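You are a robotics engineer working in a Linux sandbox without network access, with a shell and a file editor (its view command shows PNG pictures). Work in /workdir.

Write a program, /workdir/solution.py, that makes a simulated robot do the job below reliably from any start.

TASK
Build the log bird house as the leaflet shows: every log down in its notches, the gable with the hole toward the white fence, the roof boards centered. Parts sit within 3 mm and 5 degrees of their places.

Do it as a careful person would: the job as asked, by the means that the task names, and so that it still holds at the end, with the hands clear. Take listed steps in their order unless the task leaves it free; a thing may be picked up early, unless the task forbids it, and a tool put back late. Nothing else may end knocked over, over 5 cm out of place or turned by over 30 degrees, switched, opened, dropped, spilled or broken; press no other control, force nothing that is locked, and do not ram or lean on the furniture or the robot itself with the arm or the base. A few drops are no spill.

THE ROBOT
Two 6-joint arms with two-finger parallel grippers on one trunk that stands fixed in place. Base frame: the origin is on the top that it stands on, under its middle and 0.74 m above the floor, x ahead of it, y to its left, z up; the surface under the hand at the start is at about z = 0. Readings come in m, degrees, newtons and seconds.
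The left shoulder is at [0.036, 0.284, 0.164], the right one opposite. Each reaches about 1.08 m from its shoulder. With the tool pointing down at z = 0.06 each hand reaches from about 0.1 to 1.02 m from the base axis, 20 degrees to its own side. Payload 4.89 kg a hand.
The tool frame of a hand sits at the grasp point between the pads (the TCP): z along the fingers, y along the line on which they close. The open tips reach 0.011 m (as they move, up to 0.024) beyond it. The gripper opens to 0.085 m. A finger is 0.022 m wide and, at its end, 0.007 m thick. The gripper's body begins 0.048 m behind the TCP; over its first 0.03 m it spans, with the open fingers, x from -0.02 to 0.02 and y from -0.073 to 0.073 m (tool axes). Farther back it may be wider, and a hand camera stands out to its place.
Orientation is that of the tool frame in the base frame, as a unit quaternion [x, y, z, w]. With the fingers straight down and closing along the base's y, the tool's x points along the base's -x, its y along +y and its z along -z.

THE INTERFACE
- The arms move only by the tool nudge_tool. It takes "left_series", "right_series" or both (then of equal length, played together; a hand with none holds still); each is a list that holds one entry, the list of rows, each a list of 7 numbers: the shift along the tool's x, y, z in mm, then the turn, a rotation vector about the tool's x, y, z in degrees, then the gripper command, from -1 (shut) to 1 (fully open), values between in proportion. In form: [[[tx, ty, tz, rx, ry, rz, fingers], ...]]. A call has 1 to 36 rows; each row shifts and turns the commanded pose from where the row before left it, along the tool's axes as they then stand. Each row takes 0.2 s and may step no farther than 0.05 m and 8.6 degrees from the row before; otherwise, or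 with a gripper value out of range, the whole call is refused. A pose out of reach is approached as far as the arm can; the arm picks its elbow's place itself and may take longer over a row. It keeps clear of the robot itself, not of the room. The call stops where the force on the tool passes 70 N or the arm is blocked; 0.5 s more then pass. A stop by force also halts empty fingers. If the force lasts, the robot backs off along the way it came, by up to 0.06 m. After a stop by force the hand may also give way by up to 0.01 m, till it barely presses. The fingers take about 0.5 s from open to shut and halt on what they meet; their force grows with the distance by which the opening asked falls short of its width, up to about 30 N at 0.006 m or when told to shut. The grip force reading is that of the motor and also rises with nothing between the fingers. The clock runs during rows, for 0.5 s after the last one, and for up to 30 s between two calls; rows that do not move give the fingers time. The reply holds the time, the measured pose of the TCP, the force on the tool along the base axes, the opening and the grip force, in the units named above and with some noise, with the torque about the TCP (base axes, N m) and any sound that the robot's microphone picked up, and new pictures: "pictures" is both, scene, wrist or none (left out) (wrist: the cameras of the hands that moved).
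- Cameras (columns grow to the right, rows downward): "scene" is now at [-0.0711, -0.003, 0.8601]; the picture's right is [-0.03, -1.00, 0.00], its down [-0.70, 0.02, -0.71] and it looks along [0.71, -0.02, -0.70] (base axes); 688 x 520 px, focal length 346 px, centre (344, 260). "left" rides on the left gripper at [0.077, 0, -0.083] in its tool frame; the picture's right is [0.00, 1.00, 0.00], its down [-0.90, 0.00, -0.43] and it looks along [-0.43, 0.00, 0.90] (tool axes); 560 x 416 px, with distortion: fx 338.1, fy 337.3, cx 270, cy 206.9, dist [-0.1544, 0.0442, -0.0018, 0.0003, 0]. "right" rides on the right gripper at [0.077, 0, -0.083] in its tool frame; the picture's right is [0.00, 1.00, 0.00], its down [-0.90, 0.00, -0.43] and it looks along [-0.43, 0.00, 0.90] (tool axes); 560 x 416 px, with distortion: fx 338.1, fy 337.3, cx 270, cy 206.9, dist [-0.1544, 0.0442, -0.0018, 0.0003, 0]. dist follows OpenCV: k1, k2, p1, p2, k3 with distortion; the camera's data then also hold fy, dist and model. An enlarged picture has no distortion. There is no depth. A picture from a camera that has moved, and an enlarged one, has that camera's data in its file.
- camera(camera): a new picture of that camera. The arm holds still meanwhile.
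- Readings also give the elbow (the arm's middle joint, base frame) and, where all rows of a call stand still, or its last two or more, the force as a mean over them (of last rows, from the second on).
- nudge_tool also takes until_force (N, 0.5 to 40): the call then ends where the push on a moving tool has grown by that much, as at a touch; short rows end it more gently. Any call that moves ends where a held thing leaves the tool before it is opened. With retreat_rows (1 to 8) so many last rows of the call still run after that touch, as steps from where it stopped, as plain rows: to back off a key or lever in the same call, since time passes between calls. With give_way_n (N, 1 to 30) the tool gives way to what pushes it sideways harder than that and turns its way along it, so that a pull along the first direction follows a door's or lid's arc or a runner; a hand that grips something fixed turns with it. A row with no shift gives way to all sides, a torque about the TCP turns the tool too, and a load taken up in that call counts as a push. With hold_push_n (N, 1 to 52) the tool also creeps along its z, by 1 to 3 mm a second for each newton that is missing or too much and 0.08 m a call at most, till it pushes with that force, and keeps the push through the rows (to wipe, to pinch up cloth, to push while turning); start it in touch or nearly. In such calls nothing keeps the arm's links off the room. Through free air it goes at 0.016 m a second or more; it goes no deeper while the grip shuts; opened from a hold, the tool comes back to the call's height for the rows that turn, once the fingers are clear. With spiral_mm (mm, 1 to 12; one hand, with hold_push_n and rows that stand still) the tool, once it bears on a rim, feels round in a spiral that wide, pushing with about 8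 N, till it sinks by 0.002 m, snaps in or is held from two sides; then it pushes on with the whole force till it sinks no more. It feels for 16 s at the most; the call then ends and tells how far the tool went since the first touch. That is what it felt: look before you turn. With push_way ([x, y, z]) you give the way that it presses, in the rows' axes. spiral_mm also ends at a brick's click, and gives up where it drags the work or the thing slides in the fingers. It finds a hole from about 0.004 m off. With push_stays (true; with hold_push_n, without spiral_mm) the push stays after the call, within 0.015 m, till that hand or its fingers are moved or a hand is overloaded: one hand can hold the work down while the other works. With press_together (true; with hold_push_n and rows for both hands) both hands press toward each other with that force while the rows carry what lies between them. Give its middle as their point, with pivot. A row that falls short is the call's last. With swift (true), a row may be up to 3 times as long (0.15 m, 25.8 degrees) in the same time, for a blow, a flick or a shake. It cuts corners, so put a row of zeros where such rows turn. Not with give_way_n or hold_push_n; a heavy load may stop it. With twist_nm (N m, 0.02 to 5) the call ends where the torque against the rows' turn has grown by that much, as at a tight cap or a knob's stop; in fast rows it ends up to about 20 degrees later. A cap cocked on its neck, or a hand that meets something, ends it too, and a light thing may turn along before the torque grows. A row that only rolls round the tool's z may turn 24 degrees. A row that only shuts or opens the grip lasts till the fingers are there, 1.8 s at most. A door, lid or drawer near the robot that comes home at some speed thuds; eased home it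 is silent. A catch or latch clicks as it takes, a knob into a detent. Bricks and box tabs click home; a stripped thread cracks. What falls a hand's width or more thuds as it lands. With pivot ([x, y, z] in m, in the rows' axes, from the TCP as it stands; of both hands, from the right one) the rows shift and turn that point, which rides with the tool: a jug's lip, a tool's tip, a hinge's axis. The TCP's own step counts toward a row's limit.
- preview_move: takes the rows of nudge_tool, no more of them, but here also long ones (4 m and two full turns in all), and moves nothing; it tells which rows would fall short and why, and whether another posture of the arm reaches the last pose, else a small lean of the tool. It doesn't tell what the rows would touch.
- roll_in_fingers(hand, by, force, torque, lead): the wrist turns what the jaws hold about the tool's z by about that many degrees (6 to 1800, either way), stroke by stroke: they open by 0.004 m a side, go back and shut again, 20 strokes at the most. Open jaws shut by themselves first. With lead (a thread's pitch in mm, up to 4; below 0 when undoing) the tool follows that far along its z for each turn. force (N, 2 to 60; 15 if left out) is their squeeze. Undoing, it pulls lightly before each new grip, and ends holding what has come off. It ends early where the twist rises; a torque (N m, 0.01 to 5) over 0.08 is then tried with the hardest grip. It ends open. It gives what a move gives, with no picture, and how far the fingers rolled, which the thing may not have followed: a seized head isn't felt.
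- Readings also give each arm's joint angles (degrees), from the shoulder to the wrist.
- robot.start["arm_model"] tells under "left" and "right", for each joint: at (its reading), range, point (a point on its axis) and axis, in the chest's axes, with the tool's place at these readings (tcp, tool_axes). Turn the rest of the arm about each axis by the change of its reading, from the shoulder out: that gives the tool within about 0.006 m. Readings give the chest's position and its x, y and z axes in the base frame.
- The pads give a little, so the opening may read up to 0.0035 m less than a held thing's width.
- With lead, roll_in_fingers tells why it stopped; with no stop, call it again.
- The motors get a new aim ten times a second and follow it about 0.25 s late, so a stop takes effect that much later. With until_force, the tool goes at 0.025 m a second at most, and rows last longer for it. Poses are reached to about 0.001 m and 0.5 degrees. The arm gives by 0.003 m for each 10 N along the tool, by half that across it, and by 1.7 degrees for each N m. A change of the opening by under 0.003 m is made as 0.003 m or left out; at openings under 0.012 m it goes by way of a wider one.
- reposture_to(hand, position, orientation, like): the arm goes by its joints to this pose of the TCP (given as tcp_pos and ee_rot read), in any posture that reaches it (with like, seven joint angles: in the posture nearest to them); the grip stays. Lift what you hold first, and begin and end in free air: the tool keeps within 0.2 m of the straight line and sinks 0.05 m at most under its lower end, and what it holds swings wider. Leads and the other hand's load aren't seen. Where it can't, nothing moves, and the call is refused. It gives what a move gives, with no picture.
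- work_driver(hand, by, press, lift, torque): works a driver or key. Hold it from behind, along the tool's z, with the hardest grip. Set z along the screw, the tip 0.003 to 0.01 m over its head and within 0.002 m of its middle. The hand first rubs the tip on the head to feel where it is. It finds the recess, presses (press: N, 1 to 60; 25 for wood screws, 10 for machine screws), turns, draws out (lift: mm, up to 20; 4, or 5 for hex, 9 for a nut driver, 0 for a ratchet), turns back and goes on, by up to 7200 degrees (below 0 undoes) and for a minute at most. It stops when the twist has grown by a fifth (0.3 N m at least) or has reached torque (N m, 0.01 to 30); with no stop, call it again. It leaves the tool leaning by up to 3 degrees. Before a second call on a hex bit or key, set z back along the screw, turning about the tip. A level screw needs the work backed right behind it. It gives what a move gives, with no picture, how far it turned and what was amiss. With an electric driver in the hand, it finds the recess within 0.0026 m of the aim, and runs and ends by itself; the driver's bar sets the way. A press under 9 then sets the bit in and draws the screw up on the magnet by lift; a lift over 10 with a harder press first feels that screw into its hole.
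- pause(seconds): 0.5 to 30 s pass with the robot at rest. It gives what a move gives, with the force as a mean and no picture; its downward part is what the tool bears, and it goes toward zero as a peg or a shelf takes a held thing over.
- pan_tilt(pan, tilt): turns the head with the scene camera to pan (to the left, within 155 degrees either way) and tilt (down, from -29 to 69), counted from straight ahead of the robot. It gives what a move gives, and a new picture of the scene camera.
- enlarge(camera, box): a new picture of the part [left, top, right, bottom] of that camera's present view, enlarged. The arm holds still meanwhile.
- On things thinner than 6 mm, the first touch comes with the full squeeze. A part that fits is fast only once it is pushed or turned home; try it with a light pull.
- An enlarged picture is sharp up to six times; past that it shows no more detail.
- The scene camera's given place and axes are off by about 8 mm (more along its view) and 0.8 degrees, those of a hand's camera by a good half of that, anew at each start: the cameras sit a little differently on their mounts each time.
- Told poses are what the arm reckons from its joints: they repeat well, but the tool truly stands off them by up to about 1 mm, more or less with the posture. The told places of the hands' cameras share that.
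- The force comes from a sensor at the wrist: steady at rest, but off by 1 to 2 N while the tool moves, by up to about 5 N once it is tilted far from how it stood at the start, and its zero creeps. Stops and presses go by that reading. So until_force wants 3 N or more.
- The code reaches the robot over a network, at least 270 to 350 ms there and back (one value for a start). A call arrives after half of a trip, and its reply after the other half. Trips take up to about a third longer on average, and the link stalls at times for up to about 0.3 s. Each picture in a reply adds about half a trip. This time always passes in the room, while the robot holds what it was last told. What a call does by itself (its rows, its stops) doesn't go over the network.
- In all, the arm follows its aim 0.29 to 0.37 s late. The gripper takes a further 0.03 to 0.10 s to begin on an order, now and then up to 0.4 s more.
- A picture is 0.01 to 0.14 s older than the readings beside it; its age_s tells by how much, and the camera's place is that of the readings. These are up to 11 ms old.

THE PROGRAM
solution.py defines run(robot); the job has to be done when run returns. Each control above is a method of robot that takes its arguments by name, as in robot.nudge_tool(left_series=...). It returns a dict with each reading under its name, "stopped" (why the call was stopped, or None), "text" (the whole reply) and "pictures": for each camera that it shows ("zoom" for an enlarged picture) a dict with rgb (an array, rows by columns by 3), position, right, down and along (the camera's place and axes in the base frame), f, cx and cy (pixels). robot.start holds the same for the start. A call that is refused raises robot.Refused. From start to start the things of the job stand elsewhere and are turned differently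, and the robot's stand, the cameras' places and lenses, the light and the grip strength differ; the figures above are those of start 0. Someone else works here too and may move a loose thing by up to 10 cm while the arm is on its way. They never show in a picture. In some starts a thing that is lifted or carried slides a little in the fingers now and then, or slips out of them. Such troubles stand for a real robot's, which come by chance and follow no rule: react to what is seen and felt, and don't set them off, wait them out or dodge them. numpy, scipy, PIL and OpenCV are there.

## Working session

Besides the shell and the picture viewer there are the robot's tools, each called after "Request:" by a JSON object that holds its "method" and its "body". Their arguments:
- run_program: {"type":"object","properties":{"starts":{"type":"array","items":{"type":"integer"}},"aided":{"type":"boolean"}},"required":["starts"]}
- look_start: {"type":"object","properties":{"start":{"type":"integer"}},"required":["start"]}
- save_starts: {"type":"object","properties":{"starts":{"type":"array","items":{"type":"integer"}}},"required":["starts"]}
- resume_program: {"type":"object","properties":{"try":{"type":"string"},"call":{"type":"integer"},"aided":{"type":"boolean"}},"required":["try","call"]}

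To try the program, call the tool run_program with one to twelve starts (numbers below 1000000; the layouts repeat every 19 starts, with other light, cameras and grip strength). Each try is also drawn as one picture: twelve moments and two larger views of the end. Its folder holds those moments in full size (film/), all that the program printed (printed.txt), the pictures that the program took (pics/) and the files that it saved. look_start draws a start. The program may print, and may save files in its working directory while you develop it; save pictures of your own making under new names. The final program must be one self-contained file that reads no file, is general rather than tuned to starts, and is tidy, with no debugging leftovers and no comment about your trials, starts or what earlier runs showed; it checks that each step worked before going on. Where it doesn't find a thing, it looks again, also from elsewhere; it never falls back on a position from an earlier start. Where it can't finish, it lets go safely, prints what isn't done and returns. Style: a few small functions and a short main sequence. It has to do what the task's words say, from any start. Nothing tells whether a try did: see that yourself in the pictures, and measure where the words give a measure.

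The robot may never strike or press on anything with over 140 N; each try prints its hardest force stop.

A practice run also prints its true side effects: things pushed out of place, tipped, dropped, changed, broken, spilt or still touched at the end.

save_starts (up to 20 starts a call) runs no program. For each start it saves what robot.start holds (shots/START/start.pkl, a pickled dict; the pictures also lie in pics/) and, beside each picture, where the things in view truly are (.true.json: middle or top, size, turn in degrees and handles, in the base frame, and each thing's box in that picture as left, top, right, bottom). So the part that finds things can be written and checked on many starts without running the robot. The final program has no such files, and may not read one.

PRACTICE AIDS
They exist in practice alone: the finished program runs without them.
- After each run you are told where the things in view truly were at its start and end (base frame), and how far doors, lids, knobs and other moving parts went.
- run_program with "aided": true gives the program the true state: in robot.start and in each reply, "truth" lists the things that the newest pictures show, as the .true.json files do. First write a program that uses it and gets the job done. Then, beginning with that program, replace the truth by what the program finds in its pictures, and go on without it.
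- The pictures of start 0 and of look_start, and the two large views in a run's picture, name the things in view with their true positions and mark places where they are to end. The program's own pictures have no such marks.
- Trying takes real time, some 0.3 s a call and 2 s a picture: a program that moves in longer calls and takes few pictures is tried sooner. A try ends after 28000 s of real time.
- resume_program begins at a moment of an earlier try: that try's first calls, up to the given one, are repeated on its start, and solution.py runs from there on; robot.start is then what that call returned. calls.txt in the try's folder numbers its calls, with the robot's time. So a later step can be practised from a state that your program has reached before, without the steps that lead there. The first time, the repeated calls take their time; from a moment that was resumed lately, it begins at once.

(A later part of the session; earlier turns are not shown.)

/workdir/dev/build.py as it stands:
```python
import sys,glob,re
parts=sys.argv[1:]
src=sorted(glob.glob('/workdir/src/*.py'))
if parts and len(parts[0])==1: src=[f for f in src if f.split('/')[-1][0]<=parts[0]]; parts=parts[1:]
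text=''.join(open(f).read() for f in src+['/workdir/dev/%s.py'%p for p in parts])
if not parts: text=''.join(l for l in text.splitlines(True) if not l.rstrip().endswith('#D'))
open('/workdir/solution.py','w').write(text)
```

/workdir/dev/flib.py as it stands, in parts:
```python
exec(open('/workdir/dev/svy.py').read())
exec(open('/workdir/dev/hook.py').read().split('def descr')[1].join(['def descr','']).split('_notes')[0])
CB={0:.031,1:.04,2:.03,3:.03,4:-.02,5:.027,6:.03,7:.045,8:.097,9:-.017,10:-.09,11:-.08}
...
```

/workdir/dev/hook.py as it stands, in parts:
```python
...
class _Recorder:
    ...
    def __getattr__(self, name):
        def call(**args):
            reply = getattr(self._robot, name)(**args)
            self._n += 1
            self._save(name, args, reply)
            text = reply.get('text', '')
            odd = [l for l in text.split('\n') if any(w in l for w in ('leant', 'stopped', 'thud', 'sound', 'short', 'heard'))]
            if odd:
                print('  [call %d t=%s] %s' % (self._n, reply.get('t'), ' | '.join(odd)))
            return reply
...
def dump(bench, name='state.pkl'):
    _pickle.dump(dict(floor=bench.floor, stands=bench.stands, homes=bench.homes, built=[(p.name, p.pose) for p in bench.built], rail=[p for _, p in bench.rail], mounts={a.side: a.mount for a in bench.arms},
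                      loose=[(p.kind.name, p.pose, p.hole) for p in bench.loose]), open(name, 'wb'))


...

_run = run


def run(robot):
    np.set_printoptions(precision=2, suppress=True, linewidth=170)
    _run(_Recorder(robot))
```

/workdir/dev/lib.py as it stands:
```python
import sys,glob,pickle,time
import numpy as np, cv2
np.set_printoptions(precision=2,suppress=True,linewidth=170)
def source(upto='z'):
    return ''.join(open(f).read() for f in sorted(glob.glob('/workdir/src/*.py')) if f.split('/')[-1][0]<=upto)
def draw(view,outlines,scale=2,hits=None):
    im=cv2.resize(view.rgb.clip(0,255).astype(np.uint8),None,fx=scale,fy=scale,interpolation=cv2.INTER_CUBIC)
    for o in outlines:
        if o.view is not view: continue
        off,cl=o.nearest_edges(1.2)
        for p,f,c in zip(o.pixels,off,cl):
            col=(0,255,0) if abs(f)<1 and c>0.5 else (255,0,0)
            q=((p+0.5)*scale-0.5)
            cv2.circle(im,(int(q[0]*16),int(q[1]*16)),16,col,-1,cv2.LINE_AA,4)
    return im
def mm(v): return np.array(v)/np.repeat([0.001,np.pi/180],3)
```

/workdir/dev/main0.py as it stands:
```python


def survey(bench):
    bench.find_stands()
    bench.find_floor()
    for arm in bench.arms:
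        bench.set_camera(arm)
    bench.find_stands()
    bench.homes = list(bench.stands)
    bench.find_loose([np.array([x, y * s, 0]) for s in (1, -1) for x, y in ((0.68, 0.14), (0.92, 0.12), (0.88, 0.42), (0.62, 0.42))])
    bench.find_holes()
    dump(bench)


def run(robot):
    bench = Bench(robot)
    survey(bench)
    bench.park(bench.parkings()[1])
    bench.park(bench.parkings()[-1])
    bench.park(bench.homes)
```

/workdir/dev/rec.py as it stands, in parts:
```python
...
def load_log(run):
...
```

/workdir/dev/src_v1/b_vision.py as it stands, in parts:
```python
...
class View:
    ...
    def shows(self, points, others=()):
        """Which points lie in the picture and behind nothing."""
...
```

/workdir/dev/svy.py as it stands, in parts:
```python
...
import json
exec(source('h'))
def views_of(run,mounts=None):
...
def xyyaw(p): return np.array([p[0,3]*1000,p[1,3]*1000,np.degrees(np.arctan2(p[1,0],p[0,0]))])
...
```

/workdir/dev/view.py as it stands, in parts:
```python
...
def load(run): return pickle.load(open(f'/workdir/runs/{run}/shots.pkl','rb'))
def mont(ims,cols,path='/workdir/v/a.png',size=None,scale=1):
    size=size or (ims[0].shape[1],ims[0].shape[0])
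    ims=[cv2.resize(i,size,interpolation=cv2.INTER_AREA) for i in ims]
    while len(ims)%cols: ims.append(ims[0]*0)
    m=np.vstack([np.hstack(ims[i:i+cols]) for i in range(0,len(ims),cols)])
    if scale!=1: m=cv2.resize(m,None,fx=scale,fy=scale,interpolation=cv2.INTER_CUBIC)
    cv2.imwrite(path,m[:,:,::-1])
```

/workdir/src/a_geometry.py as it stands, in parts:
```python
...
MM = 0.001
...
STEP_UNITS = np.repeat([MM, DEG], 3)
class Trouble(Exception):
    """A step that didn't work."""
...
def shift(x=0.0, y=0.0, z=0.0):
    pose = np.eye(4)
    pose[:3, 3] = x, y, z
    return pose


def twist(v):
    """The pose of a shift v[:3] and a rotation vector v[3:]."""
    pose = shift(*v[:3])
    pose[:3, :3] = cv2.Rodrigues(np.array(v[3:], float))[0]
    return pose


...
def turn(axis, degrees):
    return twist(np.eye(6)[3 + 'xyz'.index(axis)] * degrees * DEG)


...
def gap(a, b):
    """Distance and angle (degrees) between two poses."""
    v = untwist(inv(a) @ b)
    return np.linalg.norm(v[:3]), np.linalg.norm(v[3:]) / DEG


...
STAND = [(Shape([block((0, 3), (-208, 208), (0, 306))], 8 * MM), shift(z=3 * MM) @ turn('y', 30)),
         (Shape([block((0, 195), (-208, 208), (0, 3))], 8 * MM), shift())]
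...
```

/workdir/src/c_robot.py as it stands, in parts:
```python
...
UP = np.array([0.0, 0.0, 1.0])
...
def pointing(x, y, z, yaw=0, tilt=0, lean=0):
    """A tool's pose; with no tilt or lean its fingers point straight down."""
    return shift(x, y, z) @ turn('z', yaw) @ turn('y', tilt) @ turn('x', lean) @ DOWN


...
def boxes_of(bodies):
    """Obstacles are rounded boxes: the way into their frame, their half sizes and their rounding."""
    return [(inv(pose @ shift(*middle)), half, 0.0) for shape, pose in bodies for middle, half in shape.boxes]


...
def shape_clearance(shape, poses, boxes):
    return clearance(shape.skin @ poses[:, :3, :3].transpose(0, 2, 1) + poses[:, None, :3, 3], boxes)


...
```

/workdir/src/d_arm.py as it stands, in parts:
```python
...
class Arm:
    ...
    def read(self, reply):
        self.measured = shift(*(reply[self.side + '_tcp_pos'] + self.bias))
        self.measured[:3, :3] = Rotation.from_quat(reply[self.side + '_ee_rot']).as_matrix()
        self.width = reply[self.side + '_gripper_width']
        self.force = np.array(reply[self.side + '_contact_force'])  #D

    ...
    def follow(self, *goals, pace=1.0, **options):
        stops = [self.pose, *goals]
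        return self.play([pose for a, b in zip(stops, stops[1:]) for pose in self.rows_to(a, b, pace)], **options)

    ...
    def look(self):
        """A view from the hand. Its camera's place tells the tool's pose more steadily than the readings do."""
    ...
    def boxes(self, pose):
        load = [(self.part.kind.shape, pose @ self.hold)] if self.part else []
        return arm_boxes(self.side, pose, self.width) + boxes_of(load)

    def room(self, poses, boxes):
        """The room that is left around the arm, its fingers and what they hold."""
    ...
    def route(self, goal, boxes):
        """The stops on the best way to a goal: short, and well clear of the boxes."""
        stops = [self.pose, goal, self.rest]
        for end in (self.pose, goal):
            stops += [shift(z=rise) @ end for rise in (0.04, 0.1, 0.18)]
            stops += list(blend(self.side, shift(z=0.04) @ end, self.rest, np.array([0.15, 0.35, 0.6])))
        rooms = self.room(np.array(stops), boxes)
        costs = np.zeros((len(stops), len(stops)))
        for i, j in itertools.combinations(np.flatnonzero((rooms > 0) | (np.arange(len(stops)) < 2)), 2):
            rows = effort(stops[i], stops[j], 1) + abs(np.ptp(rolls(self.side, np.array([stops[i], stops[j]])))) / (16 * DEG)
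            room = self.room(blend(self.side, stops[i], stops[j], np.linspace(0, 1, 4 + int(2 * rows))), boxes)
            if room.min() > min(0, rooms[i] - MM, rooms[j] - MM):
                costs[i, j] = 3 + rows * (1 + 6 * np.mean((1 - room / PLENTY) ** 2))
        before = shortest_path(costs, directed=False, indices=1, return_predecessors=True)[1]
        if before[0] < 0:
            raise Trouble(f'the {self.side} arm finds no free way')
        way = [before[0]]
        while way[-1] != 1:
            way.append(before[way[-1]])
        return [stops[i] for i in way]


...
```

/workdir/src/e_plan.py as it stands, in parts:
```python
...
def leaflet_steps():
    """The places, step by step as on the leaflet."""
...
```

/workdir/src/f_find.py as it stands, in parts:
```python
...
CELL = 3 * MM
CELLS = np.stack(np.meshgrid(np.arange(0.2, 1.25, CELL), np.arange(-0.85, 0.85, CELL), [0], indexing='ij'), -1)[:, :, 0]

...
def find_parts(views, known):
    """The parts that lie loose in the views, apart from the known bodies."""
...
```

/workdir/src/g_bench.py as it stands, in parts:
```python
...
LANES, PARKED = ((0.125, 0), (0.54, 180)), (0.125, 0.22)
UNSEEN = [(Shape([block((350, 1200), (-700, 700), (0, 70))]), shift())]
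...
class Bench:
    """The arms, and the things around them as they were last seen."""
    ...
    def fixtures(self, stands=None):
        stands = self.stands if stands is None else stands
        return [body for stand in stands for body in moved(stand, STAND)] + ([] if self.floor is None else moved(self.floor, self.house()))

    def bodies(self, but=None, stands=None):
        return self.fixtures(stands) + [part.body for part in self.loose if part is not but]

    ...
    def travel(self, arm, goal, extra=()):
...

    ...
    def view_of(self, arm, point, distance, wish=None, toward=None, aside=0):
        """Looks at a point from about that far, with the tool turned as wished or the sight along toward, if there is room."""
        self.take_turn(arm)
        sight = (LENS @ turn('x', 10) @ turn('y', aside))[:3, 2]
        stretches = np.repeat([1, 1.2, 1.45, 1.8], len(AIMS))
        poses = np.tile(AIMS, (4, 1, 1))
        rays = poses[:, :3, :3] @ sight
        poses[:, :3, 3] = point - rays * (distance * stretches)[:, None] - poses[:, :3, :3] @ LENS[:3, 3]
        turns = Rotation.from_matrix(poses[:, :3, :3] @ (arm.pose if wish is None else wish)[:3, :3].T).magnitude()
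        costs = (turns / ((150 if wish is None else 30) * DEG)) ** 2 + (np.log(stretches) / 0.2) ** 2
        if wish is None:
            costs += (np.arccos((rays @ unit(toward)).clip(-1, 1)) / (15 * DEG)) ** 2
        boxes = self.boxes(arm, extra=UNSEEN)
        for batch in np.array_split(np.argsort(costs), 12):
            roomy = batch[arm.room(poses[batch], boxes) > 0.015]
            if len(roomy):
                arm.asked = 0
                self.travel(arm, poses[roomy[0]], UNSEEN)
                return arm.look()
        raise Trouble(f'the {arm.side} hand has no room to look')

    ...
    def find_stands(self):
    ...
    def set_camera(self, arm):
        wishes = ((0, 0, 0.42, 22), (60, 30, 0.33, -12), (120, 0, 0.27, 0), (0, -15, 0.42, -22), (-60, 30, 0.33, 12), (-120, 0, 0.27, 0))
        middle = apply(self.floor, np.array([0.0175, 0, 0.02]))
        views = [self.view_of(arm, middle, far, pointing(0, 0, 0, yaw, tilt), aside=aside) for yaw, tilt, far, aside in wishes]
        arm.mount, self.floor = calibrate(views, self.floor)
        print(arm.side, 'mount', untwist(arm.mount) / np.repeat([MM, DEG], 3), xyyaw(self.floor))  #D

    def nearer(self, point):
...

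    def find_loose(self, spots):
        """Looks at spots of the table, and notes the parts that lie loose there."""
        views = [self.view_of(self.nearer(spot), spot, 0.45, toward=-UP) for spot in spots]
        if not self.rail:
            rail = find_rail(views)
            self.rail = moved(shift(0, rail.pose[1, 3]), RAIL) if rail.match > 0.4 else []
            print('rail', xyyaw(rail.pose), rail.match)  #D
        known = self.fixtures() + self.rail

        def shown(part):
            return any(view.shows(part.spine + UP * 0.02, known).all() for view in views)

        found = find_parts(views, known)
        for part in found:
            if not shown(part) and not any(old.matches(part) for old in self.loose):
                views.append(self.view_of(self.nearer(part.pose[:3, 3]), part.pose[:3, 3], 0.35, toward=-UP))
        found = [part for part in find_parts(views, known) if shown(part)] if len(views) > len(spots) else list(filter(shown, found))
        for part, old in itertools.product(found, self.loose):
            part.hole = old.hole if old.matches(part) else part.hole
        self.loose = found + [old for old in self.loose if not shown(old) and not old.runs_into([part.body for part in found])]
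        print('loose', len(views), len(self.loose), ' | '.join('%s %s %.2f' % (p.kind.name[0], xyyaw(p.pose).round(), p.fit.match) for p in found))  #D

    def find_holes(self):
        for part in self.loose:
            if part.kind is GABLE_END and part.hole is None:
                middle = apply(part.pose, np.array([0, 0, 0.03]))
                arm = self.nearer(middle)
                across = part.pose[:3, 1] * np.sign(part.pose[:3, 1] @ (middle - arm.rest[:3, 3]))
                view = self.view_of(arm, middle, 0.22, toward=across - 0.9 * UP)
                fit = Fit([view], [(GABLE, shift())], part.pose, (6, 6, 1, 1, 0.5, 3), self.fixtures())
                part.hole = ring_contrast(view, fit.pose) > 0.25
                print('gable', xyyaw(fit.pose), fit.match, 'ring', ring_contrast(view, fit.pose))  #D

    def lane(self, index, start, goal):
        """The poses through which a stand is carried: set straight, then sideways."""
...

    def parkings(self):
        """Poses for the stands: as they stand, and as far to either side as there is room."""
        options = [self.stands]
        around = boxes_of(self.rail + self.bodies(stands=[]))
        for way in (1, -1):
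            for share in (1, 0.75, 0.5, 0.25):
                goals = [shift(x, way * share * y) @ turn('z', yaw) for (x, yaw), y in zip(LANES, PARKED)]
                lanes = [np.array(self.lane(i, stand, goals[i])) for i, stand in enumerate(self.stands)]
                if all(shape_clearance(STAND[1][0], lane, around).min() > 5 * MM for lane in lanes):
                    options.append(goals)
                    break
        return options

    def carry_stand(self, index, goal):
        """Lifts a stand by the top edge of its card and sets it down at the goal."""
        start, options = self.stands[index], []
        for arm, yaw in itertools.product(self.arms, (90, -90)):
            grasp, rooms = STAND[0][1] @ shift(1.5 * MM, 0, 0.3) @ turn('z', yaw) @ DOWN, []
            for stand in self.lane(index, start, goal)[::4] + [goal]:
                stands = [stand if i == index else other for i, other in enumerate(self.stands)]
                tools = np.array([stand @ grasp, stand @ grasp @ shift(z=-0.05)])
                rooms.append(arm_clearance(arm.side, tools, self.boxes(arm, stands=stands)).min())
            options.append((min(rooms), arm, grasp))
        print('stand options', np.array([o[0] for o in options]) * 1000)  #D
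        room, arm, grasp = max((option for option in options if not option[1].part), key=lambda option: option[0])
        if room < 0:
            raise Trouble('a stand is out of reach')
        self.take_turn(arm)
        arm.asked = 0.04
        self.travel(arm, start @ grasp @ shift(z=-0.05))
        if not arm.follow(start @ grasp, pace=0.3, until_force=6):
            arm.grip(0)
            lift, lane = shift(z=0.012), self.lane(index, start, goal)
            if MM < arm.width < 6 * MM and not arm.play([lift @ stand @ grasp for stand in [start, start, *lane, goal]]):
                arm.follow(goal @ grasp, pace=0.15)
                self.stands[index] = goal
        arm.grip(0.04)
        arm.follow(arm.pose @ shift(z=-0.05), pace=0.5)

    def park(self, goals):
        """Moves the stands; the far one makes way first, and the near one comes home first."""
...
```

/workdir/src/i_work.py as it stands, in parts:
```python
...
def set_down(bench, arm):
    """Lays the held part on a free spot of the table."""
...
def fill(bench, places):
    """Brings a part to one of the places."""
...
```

Request:
{"method": "run_program", "body": {"starts": [0,18]}}

```text
start 0: the program crashed; ended at 209 s after 68 calls; force stops 0; side effects: none; picture: runs/014_start0/film.png
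truly, at the start (base frame, m): bird house floor middle [0.824, 0.031, 0.022], turned 93.0 degrees; short log middle [0.71, -0.106, 0.011], turned 174.0 degrees; short log middle [0.721, -0.192, 0.011], turned -159.0 degrees; short log middle [0.738, -0.331, 0.011], turned 7.0 degrees; short log middle [0.719, -0.272, 0.011], turned 171.0 degrees; short log middle [0.685, -0.479, 0.011], turned 5.0 degrees; short log middle [0.687, -0.407, 0.011], turned 159.0 degrees; long log middle [0.907, -0.117, 0.011], turned 178.0 degrees; long log middle [0.926, -0.173, 0.011], turned 173.0 degrees; long log middle [0.919, -0.219, 0.011], turned -180.0 degrees; long log middle [0.918, -0.266, 0.011], turned -179.0 degrees; long log middle [0.921, -0.469, 0.011], turned -152.0 degrees; long log middle [0.929, -0.344, 0.011], turned 25.0 degrees; long log middle [0.835, 0.163, 0.011], turned -176.0 degrees; entrance gable middle [0.73, 0.285, 0.03], turned 102.0 degrees; plain gable middle [0.654, 0.206, 0.03], turned 79.0 degrees
truly, at the end (base frame, m): bird house floor middle [0.824, 0.031, 0.022], turned 93.0 degrees; short log middle [0.71, -0.106, 0.011], turned 174.0 degrees; short log middle [0.721, -0.192, 0.011], turned -159.0 degrees; short log middle [0.738, -0.331, 0.011], turned 7.0 degrees; short log middle [0.719, -0.272, 0.011], turned 171.0 degrees; short log middle [0.685, -0.479, 0.011], turned 5.0 degrees; short log middle [0.687, -0.407, 0.011], turned 159.0 degrees; long log middle [0.907, -0.117, 0.011], turned 178.0 degrees; long log middle [0.926, -0.173, 0.011], turned 173.0 degrees; long log middle [0.919, -0.219, 0.011], turned -180.0 degrees; long log middle [0.918, -0.266, 0.011], turned -179.0 degrees; long log middle [0.921, -0.469, 0.011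], turned -152.0 degrees; long log middle [0.929, -0.344, 0.011], turned 25.0 degrees; long log middle [0.835, 0.163, 0.011], turned -176.0 degrees; entrance gable middle [0.73, 0.285, 0.03], turned 102.0 degrees; plain gable middle [0.654, 0.206, 0.03], turned 79.0 degrees
stands []
stands anew [(array([65.5, 31.4, -0. ]), np.float64(0.82)), (array([ 567.9,   58.1, -171.6]), np.float64(0.77))]
calibration 6 [0.75 0.59 0.3  1.25 0.5  0.44] [-1.44  4.13  0.02  0.06  0.09  0.1 ]
left mount [-5.83  1.76 -3.21  0.04  0.03  0.12] [806.9  29.8   2.9]
calibration 6 [1.14 0.86 0.44 0.8  0.43 0.41] [-2.28  0.69 -0.25  0.03  0.07 -0.05]
right mount [ 2.77  2.93 -0.94  0.25  0.26  0.01] [804.6  30.4   2.8]
stands [(array([59.4, 32.3, -0.1]), np.float64(0.76)), (array([ 562.7,   58.3, -171.7]), np.float64(0.83))]
rail [   0.  -633.2    0. ] 0.6959858858210661
Traceback (most recent call last):
  File "solution.py", line 1445, in run
    _run(_Recorder(robot))
    ~~~~^^^^^^^^^^^^^^^^^^
  File "solution.py", line 1363, in run
    survey(bench)
    ~~~~~~^^^^^^^
  File "solution.py", line 1356, in survey
    bench.find_loose([np.array([x, y * s, 0]) for s in (1, -1) for x, y in ((0.68, 0.14), (0.92, 0.12), (0.88, 0.42), (0.62, 0.42))])
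    ~~~~~~~~~~~~~~~~^^^^^^^^^^^^^^^^^^^^^^^^^^^^^^^^^^^^^^^^^^^^^^^^^^^^^^^^^^^^^^^^^^^^^^^^^^^^^^^^^^^^^^^^^^^^^^^^^^^^^^^^^^^^^^^^^
  File "solution.py", line 991, in find_loose
    views.append(self.view_of(self.nearer(part.pose[:3, 3]), part.pose[:3, 3], 0.35, toward=-UP))
                 ~~~~~~~~~~~~^^^^^^^^^^^^^^^^^^^^^^^^^^^^^^^^^^^^^^^^^^^^^^^^^^^^^^^^^^^^^^^^^^^
  File "solution.py", line 932, in view_of
    self.travel(arm, poses[roomy[0]], UNSEEN)
    ~~~~~~~~~~~^^^^^^^^^^^^^^^^^^^^^^^^^^^^^^
  File "solution.py", line 906, in travel
    why = arm.follow(*arm.route(goal, self.boxes(arm, extra=extra)))
                      ~~~~~~~~~^^^^^^^^^^^^^^^^^^^^^^^^^^^^^^^^^^^^
  File "solution.py", line 613, in route
    raise Trouble(f'the {self.side} arm finds no free way')
<run_path>.Trouble: the left arm finds no free way

start 18: the program ran to its end; ended at 456 s after 139 calls; force stops 0; side effects: none; picture: runs/014_start18/film.png
truly, at the start (base frame, m): bird house floor middle [0.901, 0.04, 0.022], turned 92.0 degrees; short log middle [0.712, -0.14, 0.011], turned -176.0 degrees; short log middle [0.673, -0.017, 0.011], turned -166.0 degrees; short log middle [0.717, -0.21, 0.011], turned 176.0 degrees; short log middle [0.695, -0.28, 0.011], turned -178.0 degrees; short log middle [0.692, -0.326, 0.011], turned -179.0 degrees; short log middle [0.684, -0.433, 0.011], turned 168.0 degrees; long log middle [0.902, -0.098, 0.011], turned -179.0 degrees; long log middle [0.918, -0.194, 0.011], turned -171.0 degrees; long log middle [0.871, -0.429, 0.011], turned 172.0 degrees; long log middle [0.925, -0.262, 0.011], turned 180.0 degrees; long log middle [0.92, -0.335, 0.011], turned -175.0 degrees; long log middle [0.902,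 -0.379, 0.011], turned 180.0 degrees; long log middle [0.889, 0.175, 0.011], turned 177.0 degrees; entrance gable middle [0.622, 0.348, 0.03], turned -167.0 degrees; plain gable middle [0.717, 0.148, 0.03], turned 69.0 degrees
truly, at the end (base frame, m): bird house floor middle [0.901, 0.04, 0.022], turned 92.0 degrees; short log middle [0.712, -0.14, 0.011], turned -176.0 degrees; short log middle [0.673, -0.017, 0.011], turned -166.0 degrees; short log middle [0.717, -0.21, 0.011], turned 176.0 degrees; short log middle [0.695, -0.28, 0.011], turned -178.0 degrees; short log middle [0.692, -0.326, 0.011], turned -179.0 degrees; short log middle [0.684, -0.433, 0.011], turned 168.0 degrees; long log middle [0.902, -0.098, 0.011], turned -179.0 degrees; long log middle [0.918, -0.194, 0.011], turned -171.0 degrees; long log middle [0.871, -0.429, 0.011], turned 172.0 degrees; long log middle [0.925, -0.262, 0.011], turned 180.0 degrees; long log middle [0.92, -0.335, 0.011], turned -175.0 degrees; long log middle [0.902, -0.379, 0.011], turned 180.0 degrees; long log middle [0.889, 0.175, 0.011], turned 177.0 degrees; entrance gable middle [0.622, 0.348, 0.03], turned -167.0 degrees; plain gable middle [0.717, 0.148, 0.03], turned 69.0 degrees
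stands []
stands anew [(array([60.1, 29.6,  0.3]), np.float64(0.62)), (array([ 554.6,   95.2, -178.6]), np.float64(0.65))]
calibration 6 [1.05 0.8  5.78 2.56 0.78 0.67] [-3.94 -0.61 -0.12  0.09  0.16 -0.1 ]
left mount [ 6.09  4.97  9.31 -0.2   0.1   0.18] [883.4  39.2   2.3]
calibration 6 [1.01 0.57 0.78 2.27 0.48 0.48] [-1.1  -0.04  0.08 -0.    0.04 -0.16]
right mount [ 0.98 -1.8   0.74  0.17  0.01  0.23] [882.3  39.1   2.1]
stands [(array([59.8, 27.7,  0. ]), np.float64(0.86)), (array([ 561. ,   83.7, -178.7]), np.float64(0.8))]
rail [   0.  -634.6    0.1] 0.8366951719849303
loose 10 19 l [900. -98.   1.] 0.91 | r [848. 406.   6.] 0.90 | g [622. 348.  13.] 0.87 | l [ 917. -194.    9.] 0.88 | r [857. 299.   3.] 0.91 | s [ 716. -210.   -4.] 0.87 | r [905. 233.   2.] 0.91 | l [ 902. -379.   -0.] 0.90 | s [ 683. -433.  -12.] 0.86 | l [ 919. -334.    5.] 0.88 | l [ 870. -429.   -8.] 0.90 | s [ 691. -326.    1.] 0.85 | s [ 712. -140.    4.] 0.84 | s [ 694. -280.    2.] 0.78 | l [ 924. -262.    0.] 0.82 | s [674. -18.  15.] 0.78 | l [890. 175.  -3.] 0.71 | r [875. 541. -10.] 0.90 | g [718. 146.  70.] 0.60
gable [623.  347.7  12.7] 0.8515963045154389 ring 0.8701391
gable [716.5 147.7  69.5] 0.8220687882899814 ring 0.13401896
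stand options [30. 30. 30. 30.]
stand options [11.85 11.85 11.85 11.85]
stands [(array([125.5,  31.6,  -0.1]), np.float64(0.85)), (array([ 539.7,   55.1, -179.7]), np.float64(0.78))]
stand options [11.42 11.42  8.76  8.76]
stand options [11.85 11.85 11.85 11.85]
stands [(array([ 123.5, -125.9,   -0.3]), np.float64(0.85)), (array([ 535.7, -222.1,  179.9]), np.float64(0.95))]
stand options [9.02 9.02 9.02 9.02]
stand options [30.   30.    7.82  7.82]
stands [(array([59.2, 33.8, -0.2]), np.float64(0.83)), (array([ 561. ,   84.8, -178.5]), np.float64(0.8))]
```

```bash
cd /workdir && sed -i "s/exec(source('h'))/exec(source('i'))/" dev/svy.py && cat > dev/t1.py <<'E'
exec(open('/workdir/dev/svy.py').read())
L=load_log('014_start0')
for k in range(len(L)-8,len(L)):
    r=L[k][2]; print(k,L[k][0],list(L[k][1])[:1],r['left_tcp_pos'],r['right_tcp_pos'],list(r['pictures']))
V=views_of('014_start0')
mont([v.rgb.astype(np.uint8) for v in V[-9:]],3,scale=0.8)
E
python3 dev/t1.py
```

```text
61 nudge_tool ['right_series'] [0.549, 0.2703, 0.431] [0.579, -0.4454, 0.3499] ['right']
62 nudge_tool ['right_series'] [0.549, 0.2705, 0.4311] [0.8746, -0.2427, 0.2631] []
63 nudge_tool ['right_series'] [0.549, 0.2702, 0.431] [0.8746, -0.2428, 0.2632] ['right']
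64 nudge_tool ['right_series'] [0.549, 0.2702, 0.4311] [0.8745, -0.29, 0.2653] []
65 nudge_tool ['right_series'] [0.549, 0.2702, 0.431] [0.8746, -0.2901, 0.2652] ['right']
66 nudge_tool ['right_series'] [0.549, 0.2702, 0.431] [0.274, -0.2732, 0.2557] []
67 nudge_tool ['right_series'] [0.549, 0.2702, 0.431] [0.2741, -0.2733, 0.2559] ['right']
68 nudge_tool ['right_series'] [0.549, 0.2704, 0.431] [0.5511, -0.269, 0.4306] []
```

View /workdir/v/a.png

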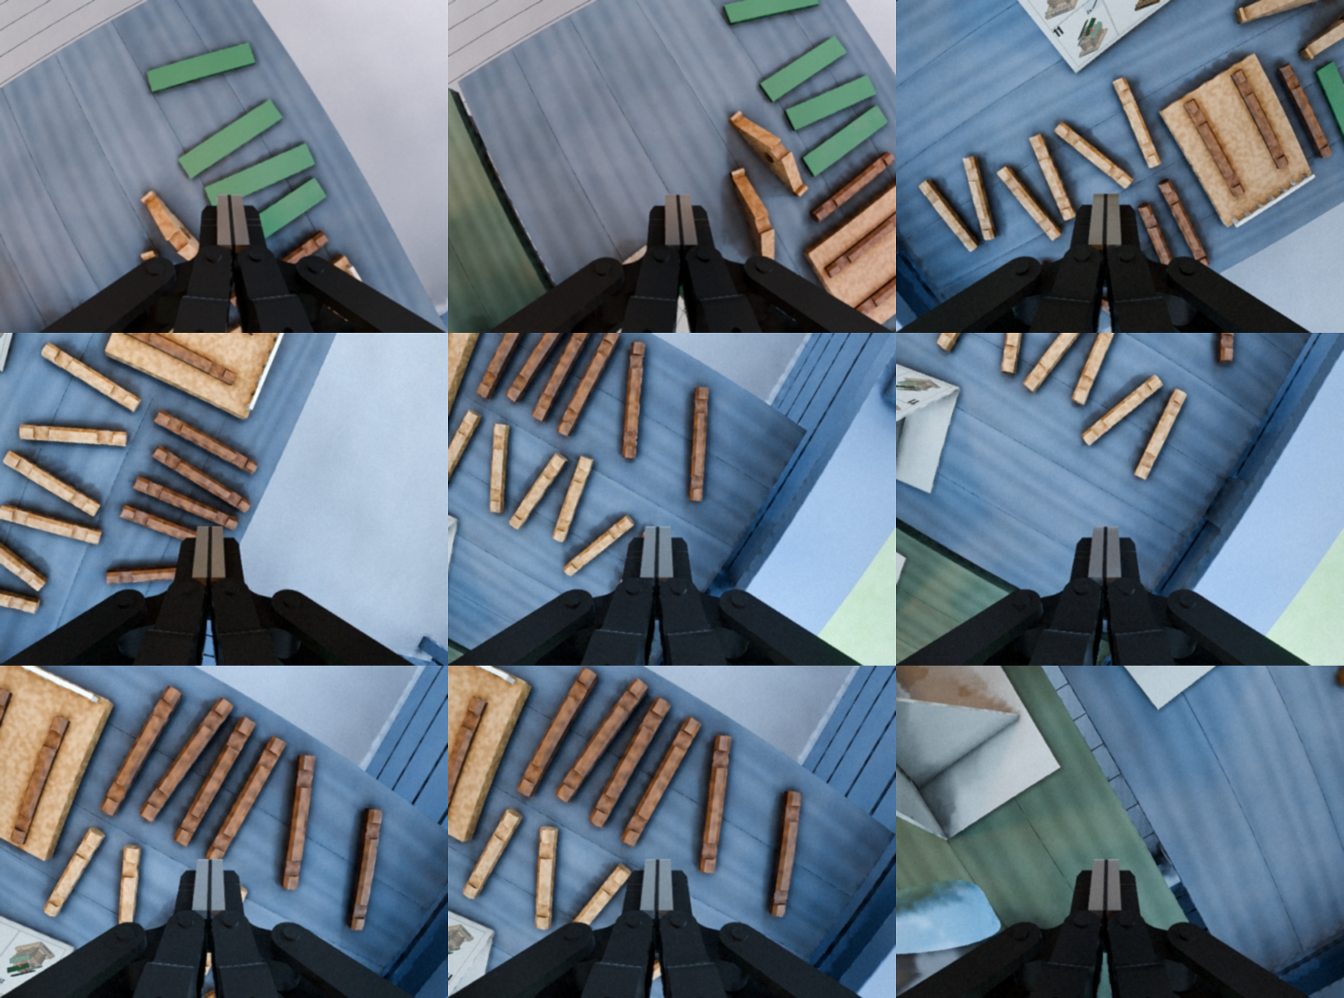

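```bash
cd /workdir && python3 - <<'E'
def sub(f,a,b):
    s=open(f).read(); assert s.count(a)==1,(f,a,s.count(a)); open(f,'w').write(s.replace(a,b))
sub('src/f_find.py','np.arange(0.2, 1.25, CELL)','np.arange(0.38, 1.2, CELL)')
sub('src/d_arm.py','''            raise Trouble(f'the {self.side} arm finds no free way')''','''            return []''')
sub('src/d_arm.py','''"""The stops on the best way to a goal: short, and well clear of the boxes."""''','''"""The stops on the best way to a goal, short and well clear of the boxes; none where there is no way."""''')
f='src/g_bench.py'
sub(f,'''            why = arm.follow(*arm.route(goal, self.boxes(arm, extra=extra)))
''','''            stops = arm.route(goal, self.boxes(arm, extra=extra))
            why = arm.follow(*stops) if stops else 'no free way'
''')
sub(f,'''            roomy = batch[arm.room(poses[batch], boxes) > 0.015]
            if len(roomy):
                arm.asked = 0
                self.travel(arm, poses[roomy[0]], UNSEEN)
                return arm.look()
''','''            for pose in poses[batch[arm.room(poses[batch], boxes) > 0.015][:4]]:
                if arm.route(pose, boxes):
                    arm.asked = 0
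                    self.travel(arm, pose, UNSEEN)
                    return arm.look()
''')
s=open(f).read()
a=s.index('    def parkings(self)'); b=s.index('    def carry_stand(self')
s=s[:a]+'''    def parkings(self):
        """Poses for the stands: as they stand, and as far to either side as there is room."""
        around = boxes_of(self.rail + self.bodies(stands=[]))

        def farthest(index, way):
            (x, yaw), stand = LANES[index], self.stands[index]
            goals = (shift(x, y) @ turn('z', yaw) for y in np.linspace(way * PARKED[index], 0, 9))
            return next((goal for goal in goals if shape_clearance(
                STAND[1][0], np.array(self.lane(index, stand, goal)), around).min() > 5 * MM), stand)

        return [self.stands] + [[farthest(0, way), farthest(1, way)] for way in (1, -1)]

'''+s[b:]
open(f,'w').write(s)
s=open('dev/hook.py').read()
s=s.replace('''_run = run
''','''_run = run
_print, _out = print, open('out.txt', 'w')


def print(*args):
    text = ' '.join(map(str, args))
    _out.write(text + '\\n')
    _out.flush()
    if text[:1].isupper():
        _print(text[:200])
''')
s=s.replace("print('  [call %d t=%s] %s'","print('  [call %d t=%s] %s'")
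s=s.replace('''    _run(_Recorder(robot))''','''    global ROBOT
    ROBOT = _Recorder(robot)
    _run(ROBOT)''')
open('dev/hook.py','w').write(s)
s=open('dev/main0.py').read()
s=s[:s.index('def run')]+'''def run(robot):
    bench = Bench(robot)
    survey(bench)
    build(bench, robot)


def build(bench, robot):
    try:
        for step in leaflet_steps():
            for attempt in range(6):
                places = [place for place in step if place not in bench.built]
                if not places:
                    break
                print(places[0].name, 'call', robot._n)
                dump(bench, 'state%d.pkl' % robot._n)
                try:
                    fill(bench, places)
                except Trouble as trouble:
                    print('TROUBLE', robot._n, trouble)
                    where = [a.pose[:3, 3] * (1, 1, 0) for a in bench.arms if gap(a.pose, a.rest)[0] > 0.02]
                    for arm in bench.arms:
                        if arm.part and arm.width > 0.01:
                            set_down(bench, arm)
                        arm.part = None
                    bench.find_loose(where)
                    bench.find_holes()
            else:
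                raise Trouble('given up')
    except Trouble as trouble:
        print('END', trouble)
    bench.park(bench.homes)
    bench.find_stands()
    print('BUILT', len(bench.built))
'''
open('dev/main0.py','w').write(s)
E
python3 dev/build.py i main0 hook
```

```text
(no output)
```

Request:
{"method": "run_program", "body": {"starts": [0]}}

```text
start 0: the program crashed; ended at 219 s after 66 calls; force stops 0; side effects: none; picture: runs/015_start0/film.png
truly, at the start (base frame, m): bird house floor middle [0.824, 0.031, 0.022], turned 93.0 degrees; short log middle [0.71, -0.106, 0.011], turned 174.0 degrees; short log middle [0.721, -0.192, 0.011], turned -159.0 degrees; short log middle [0.738, -0.331, 0.011], turned 7.0 degrees; short log middle [0.719, -0.272, 0.011], turned 171.0 degrees; short log middle [0.685, -0.479, 0.011], turned 5.0 degrees; short log middle [0.687, -0.407, 0.011], turned 159.0 degrees; long log middle [0.907, -0.117, 0.011], turned 178.0 degrees; long log middle [0.926, -0.173, 0.011], turned 173.0 degrees; long log middle [0.919, -0.219, 0.011], turned -180.0 degrees; long log middle [0.918, -0.266, 0.011], turned -179.0 degrees; long log middle [0.921, -0.469, 0.011], turned -152.0 degrees; long log middle [0.929, -0.344, 0.011], turned 25.0 degrees; long log middle [0.835, 0.163, 0.011], turned -176.0 degrees; entrance gable middle [0.73, 0.285, 0.03], turned 102.0 degrees; plain gable middle [0.654, 0.206, 0.03], turned 79.0 degrees
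truly, at the end (base frame, m): bird house floor middle [0.824, 0.031, 0.022], turned 93.0 degrees; short log middle [0.71, -0.106, 0.011], turned 174.0 degrees; short log middle [0.721, -0.192, 0.011], turned -159.0 degrees; short log middle [0.738, -0.331, 0.011], turned 7.0 degrees; short log middle [0.719, -0.272, 0.011], turned 171.0 degrees; short log middle [0.685, -0.479, 0.011], turned 5.0 degrees; short log middle [0.687, -0.407, 0.011], turned 159.0 degrees; long log middle [0.907, -0.117, 0.011], turned 178.0 degrees; long log middle [0.926, -0.173, 0.011], turned 173.0 degrees; long log middle [0.919, -0.219, 0.011], turned -180.0 degrees; long log middle [0.918, -0.266, 0.011], turned -179.0 degrees; long log middle [0.921, -0.469, 0.011], turned -152.0 degrees; long log middle [0.929, -0.344, 0.011], turned 25.0 degrees; long log middle [0.835, 0.163, 0.011], turned -176.0 degrees; entrance gable middle [0.73, 0.285, 0.03], turned 102.0 degrees; plain gable middle [0.654, 0.206, 0.03], turned 79.0 degrees
Traceback (most recent call last):
  File "solution.py", line 1483, in run
    _run(ROBOT)
    ~~~~^^^^^^^
  File "solution.py", line 1363, in run
    survey(bench)
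    ~~~~~~^^^^^^^
  File "solution.py", line 1356, in survey
    bench.find_loose([np.array([x, y * s, 0]) for s in (1, -1) for x, y in ((0.68, 0.14), (0.92, 0.12), (0.88, 0.42), (0.62, 0.42))])
    ~~~~~~~~~~~~~~~~^^^^^^^^^^^^^^^^^^^^^^^^^^^^^^^^^^^^^^^^^^^^^^^^^^^^^^^^^^^^^^^^^^^^^^^^^^^^^^^^^^^^^^^^^^^^^^^^^^^^^^^^^^^^^^^^^
  File "solution.py", line 992, in find_loose
    views.append(self.view_of(self.nearer(part.pose[:3, 3]), part.pose[:3, 3], 0.35, toward=-UP))
                 ~~~~~~~~~~~~^^^^^^^^^^^^^^^^^^^^^^^^^^^^^^^^^^^^^^^^^^^^^^^^^^^^^^^^^^^^^^^^^^^
  File "solution.py", line 935, in view_of
    raise Trouble(f'the {arm.side} hand has no room to look')
<run_path>.Trouble: the left hand has no room to look
```

```bash
cd /workdir && cat runs/015_start0/out.txt; cat > dev/t1.py <<'E'
exec(open('/workdir/dev/svy.py').read())
class R: start=pickle.load(open('/workdir/shots/0/start.pkl','rb'))
b=Bench(R); b.stands=[shift(.0594,.0323),shift(.5627,.0583)@turn('z',-171.7)]; b.floor=shift(.8046,.0304)@turn('z',2.8)
for a in b.arms: a.pose=a.rest
print([a.room(a.rest[None],b.boxes(a,extra=UNSEEN)) for a in b.arms])
m={'left':twist(np.array([-5.83,1.76,-3.21,0.04,0.03,0.12])*STEP_UNITS),'right':twist(np.array([2.77,2.93,-0.94,0.25,0.26,0.01])*STEP_UNITS)}
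V=views_of('015_start0',m)[-10:]; print([v.call for v in V])
V=[v for v in V if 47<=v.call<=62]
for p in find_parts(V,b.fixtures()): print(p.kind.name,xyyaw(p.pose),p.fit.match,any(v.shows(p.spine+UP*.02,b.fixtures()).all() for v in V))
E
python3 dev/t1.py
```

```text
stands []
stands anew [(array([65.7, 29.5, -0.1]), np.float64(0.77)), (array([ 567.9,   58.1, -171.6]), np.float64(0.79))]
calibration 6 [0.95 0.71 0.65 1.56 0.51 0.29] [-0.14 -6.3  -0.01  0.03  0.08 -0.18]
left mount [-5.83  1.4  -3.28 -0.01  0.02  0.07] [807.1  29.9   2.9]
calibration 6 [0.91 0.78 0.99 0.84 0.61 0.44] [-2.38  0.64 -0.16  0.03  0.05 -0.04]
right mount [ 2.8   3.03 -1.14  0.25  0.28 -0.02] [804.6  30.4   2.9]
stands [(array([59.3, 32.1, -0. ]), np.float64(0.78)), (array([ 562.5,   58.4, -171.6]), np.float64(0.84))]
rail [   0.  -633.1    0. ] 0.6987763442113478
[array([0.02]), array([0.03])]
[46, 48, 50, 52, 55, 57, 59, 61, 63, 65]
short log [ 718.82 -191.84   20.77] 0.8733132400185091 True
long log [ 904.52 -115.65   -1.75] 0.908932404888262 True
short log [ 685.09 -405.21  -20.56] 0.8706614996740888 True
roof board [876.06 380.98   3.78] 0.9145490922873752 True
short log [ 708.28 -105.12   -5.99] 0.8237484020749717 True
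roof board [886.21 304.49  -6.45] 0.9008312945636381 True
long log [835.81 163.26   4.22] 0.75819832396117 True
short log [ 736.39 -330.14    6.8 ] 0.8108296207757429 True
long log [ 924.03 -172.72   -6.54] 0.8915697013002226 True
short log [ 717.6  -270.84   -8.83] 0.7553058181693425 True
short log [ 683.11 -478.12    4.98] 0.8672565465069648 True
roof board [872.2  235.16   2.6 ] 0.835087172186595 True
long log [ 917.25 -218.11    0.14] 0.8619812669472877 False
long log [ 919.72 -467.68   27.5 ] 0.8761214407652776 True
roof board [894.12 511.52 -13.23] 0.8171866266009773 True
gable [731.33 285.34 -78.29] 0.716844123647452 True
long log [ 926.57 -341.85   24.89] 0.9048087913499849 True
long log [ 916.46 -265.23    1.28] 0.7772499608358596 False
gable [653.28 206.82  78.19] 0.7151472278355375 False
gable [1218.6   729.09   -1.06] 0.4762364727846794 False
```

```bash
cd /workdir && python3 - <<'E'
def sub(f,a,b):
    s=open(f).read(); assert s.count(a)==1,(f,a,s.count(a)); open(f,'w').write(s.replace(a,b))
sub('src/f_find.py','np.arange(0.38, 1.2, CELL)','np.arange(0.38, 1.12, CELL)')
f='src/g_bench.py'
sub(f,'''                    return arm.look()
        raise Trouble(f'the {arm.side} hand has no room to look')
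''','''                    return [arm.look()]
        return []
''')
sub(f,'''"""Looks at a point from about that far, with the tool turned as wished or the sight along toward, if there is room."""''','''"""A list with a view of a point from about that far, if there is room: the tool turned as wished, or the sight toward."""''')
sub(f,'''views = [self.view_of(arm, middle, far, pointing(0, 0, 0, yaw, tilt), aside=aside) for yaw, tilt, far, aside in wishes]''',
'''views = [view for yaw, tilt, far, aside in wishes for view in self.view_of(arm, middle, far, pointing(0, 0, 0, yaw, tilt), aside=aside)]''')
sub(f,'''views = [self.view_of(self.nearer(spot), spot, 0.45, toward=-UP) for spot in spots]''','''views = [view for spot in spots for view in self.view_of(self.nearer(spot), spot, 0.45, toward=-UP)]''')
sub(f,'''views.append(self.view_of(self.nearer(part.pose[:3, 3]), part.pose[:3, 3], 0.35, toward=-UP))''','''views += self.view_of(self.nearer(part.pose[:3, 3]), part.pose[:3, 3], 0.35, toward=-UP)''')
sub(f,'''view = self.view_of(arm, middle, 0.22, toward=across - 0.9 * UP)''','''view, = self.view_of(arm, middle, 0.22, toward=across - 0.9 * UP)''')
E
python3 dev/build.py i main0 hook
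```

```text
(no output)
```

Request:
{"method": "run_program", "body": {"starts": [0]}}

```text
start 0: the program ran to its end; ended at 1974 s after 713 calls; force stops 0; side effects: none; picture: runs/016_start0/film.png
truly, at the start (base frame, m): bird house floor middle [0.824, 0.031, 0.022], turned 93.0 degrees; short log middle [0.71, -0.106, 0.011], turned 174.0 degrees; short log middle [0.721, -0.192, 0.011], turned -159.0 degrees; short log middle [0.738, -0.331, 0.011], turned 7.0 degrees; short log middle [0.719, -0.272, 0.011], turned 171.0 degrees; short log middle [0.685, -0.479, 0.011], turned 5.0 degrees; short log middle [0.687, -0.407, 0.011], turned 159.0 degrees; long log middle [0.907, -0.117, 0.011], turned 178.0 degrees; long log middle [0.926, -0.173, 0.011], turned 173.0 degrees; long log middle [0.919, -0.219, 0.011], turned -180.0 degrees; long log middle [0.918, -0.266, 0.011], turned -179.0 degrees; long log middle [0.921, -0.469, 0.011], turned -152.0 degrees; long log middle [0.929, -0.344, 0.011], turned 25.0 degrees; long log middle [0.835, 0.163, 0.011], turned -176.0 degrees; entrance gable middle [0.73, 0.285, 0.03], turned 102.0 degrees; plain gable middle [0.654, 0.206, 0.03], turned 79.0 degrees
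truly, at the end (base frame, m): bird house floor middle [0.824, 0.031, 0.022], turned 93.0 degrees; short log middle [0.867, 0.033, 0.033], turned -87.0 degrees; short log middle [0.747, 0.028, 0.055], turned -88.0 degrees; short log middle [0.867, 0.031, 0.077], turned -89.0 degrees; short log middle [0.747, 0.03, 0.077], turned -89.0 degrees; short log middle [0.867, 0.032, 0.055], turned -88.0 degrees; short log middle [0.746, 0.027, 0.033], turned 92.0 degrees; long log middle [0.808, 0.031, 0.146], turned 180.0 degrees; long log middle [0.808, -0.015, 0.066], turned -179.0 degrees; long log middle [0.808, -0.015, 0.088], turned -180.0 degrees; long log middle [0.807, 0.075, 0.088], turned -180.0 degrees; long log middle [0.806, 0.075, 0.066], turned -179.0 degrees; long log middle [0.805, 0.075, 0.044], turned 2.0 degrees; long log middle [0.808, -0.015, 0.044], turned -178.0 degrees; entrance gable middle [0.868, 0.03, 0.118], turned -90.0 degrees; plain gable middle [0.748, 0.03, 0.118], turned 91.0 degrees
TROUBLE 197 the fingers missed the short log
TROUBLE 272 the long log in layer 2 does not go down
TROUBLE 307 the long log in layer 2 does not go down
TROUBLE 483 the gable with the hole does not go down
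TROUBLE 554 the lower roof board does not go down
TROUBLE 584 the lower roof board does not go down
TROUBLE 610 the lower roof board does not go down
TROUBLE 640 the lower roof board does not go down
TROUBLE 654 the roof board slipped out of the fingers
TROUBLE 680 the lower roof board does not go down
END given up
BUILT 15
```

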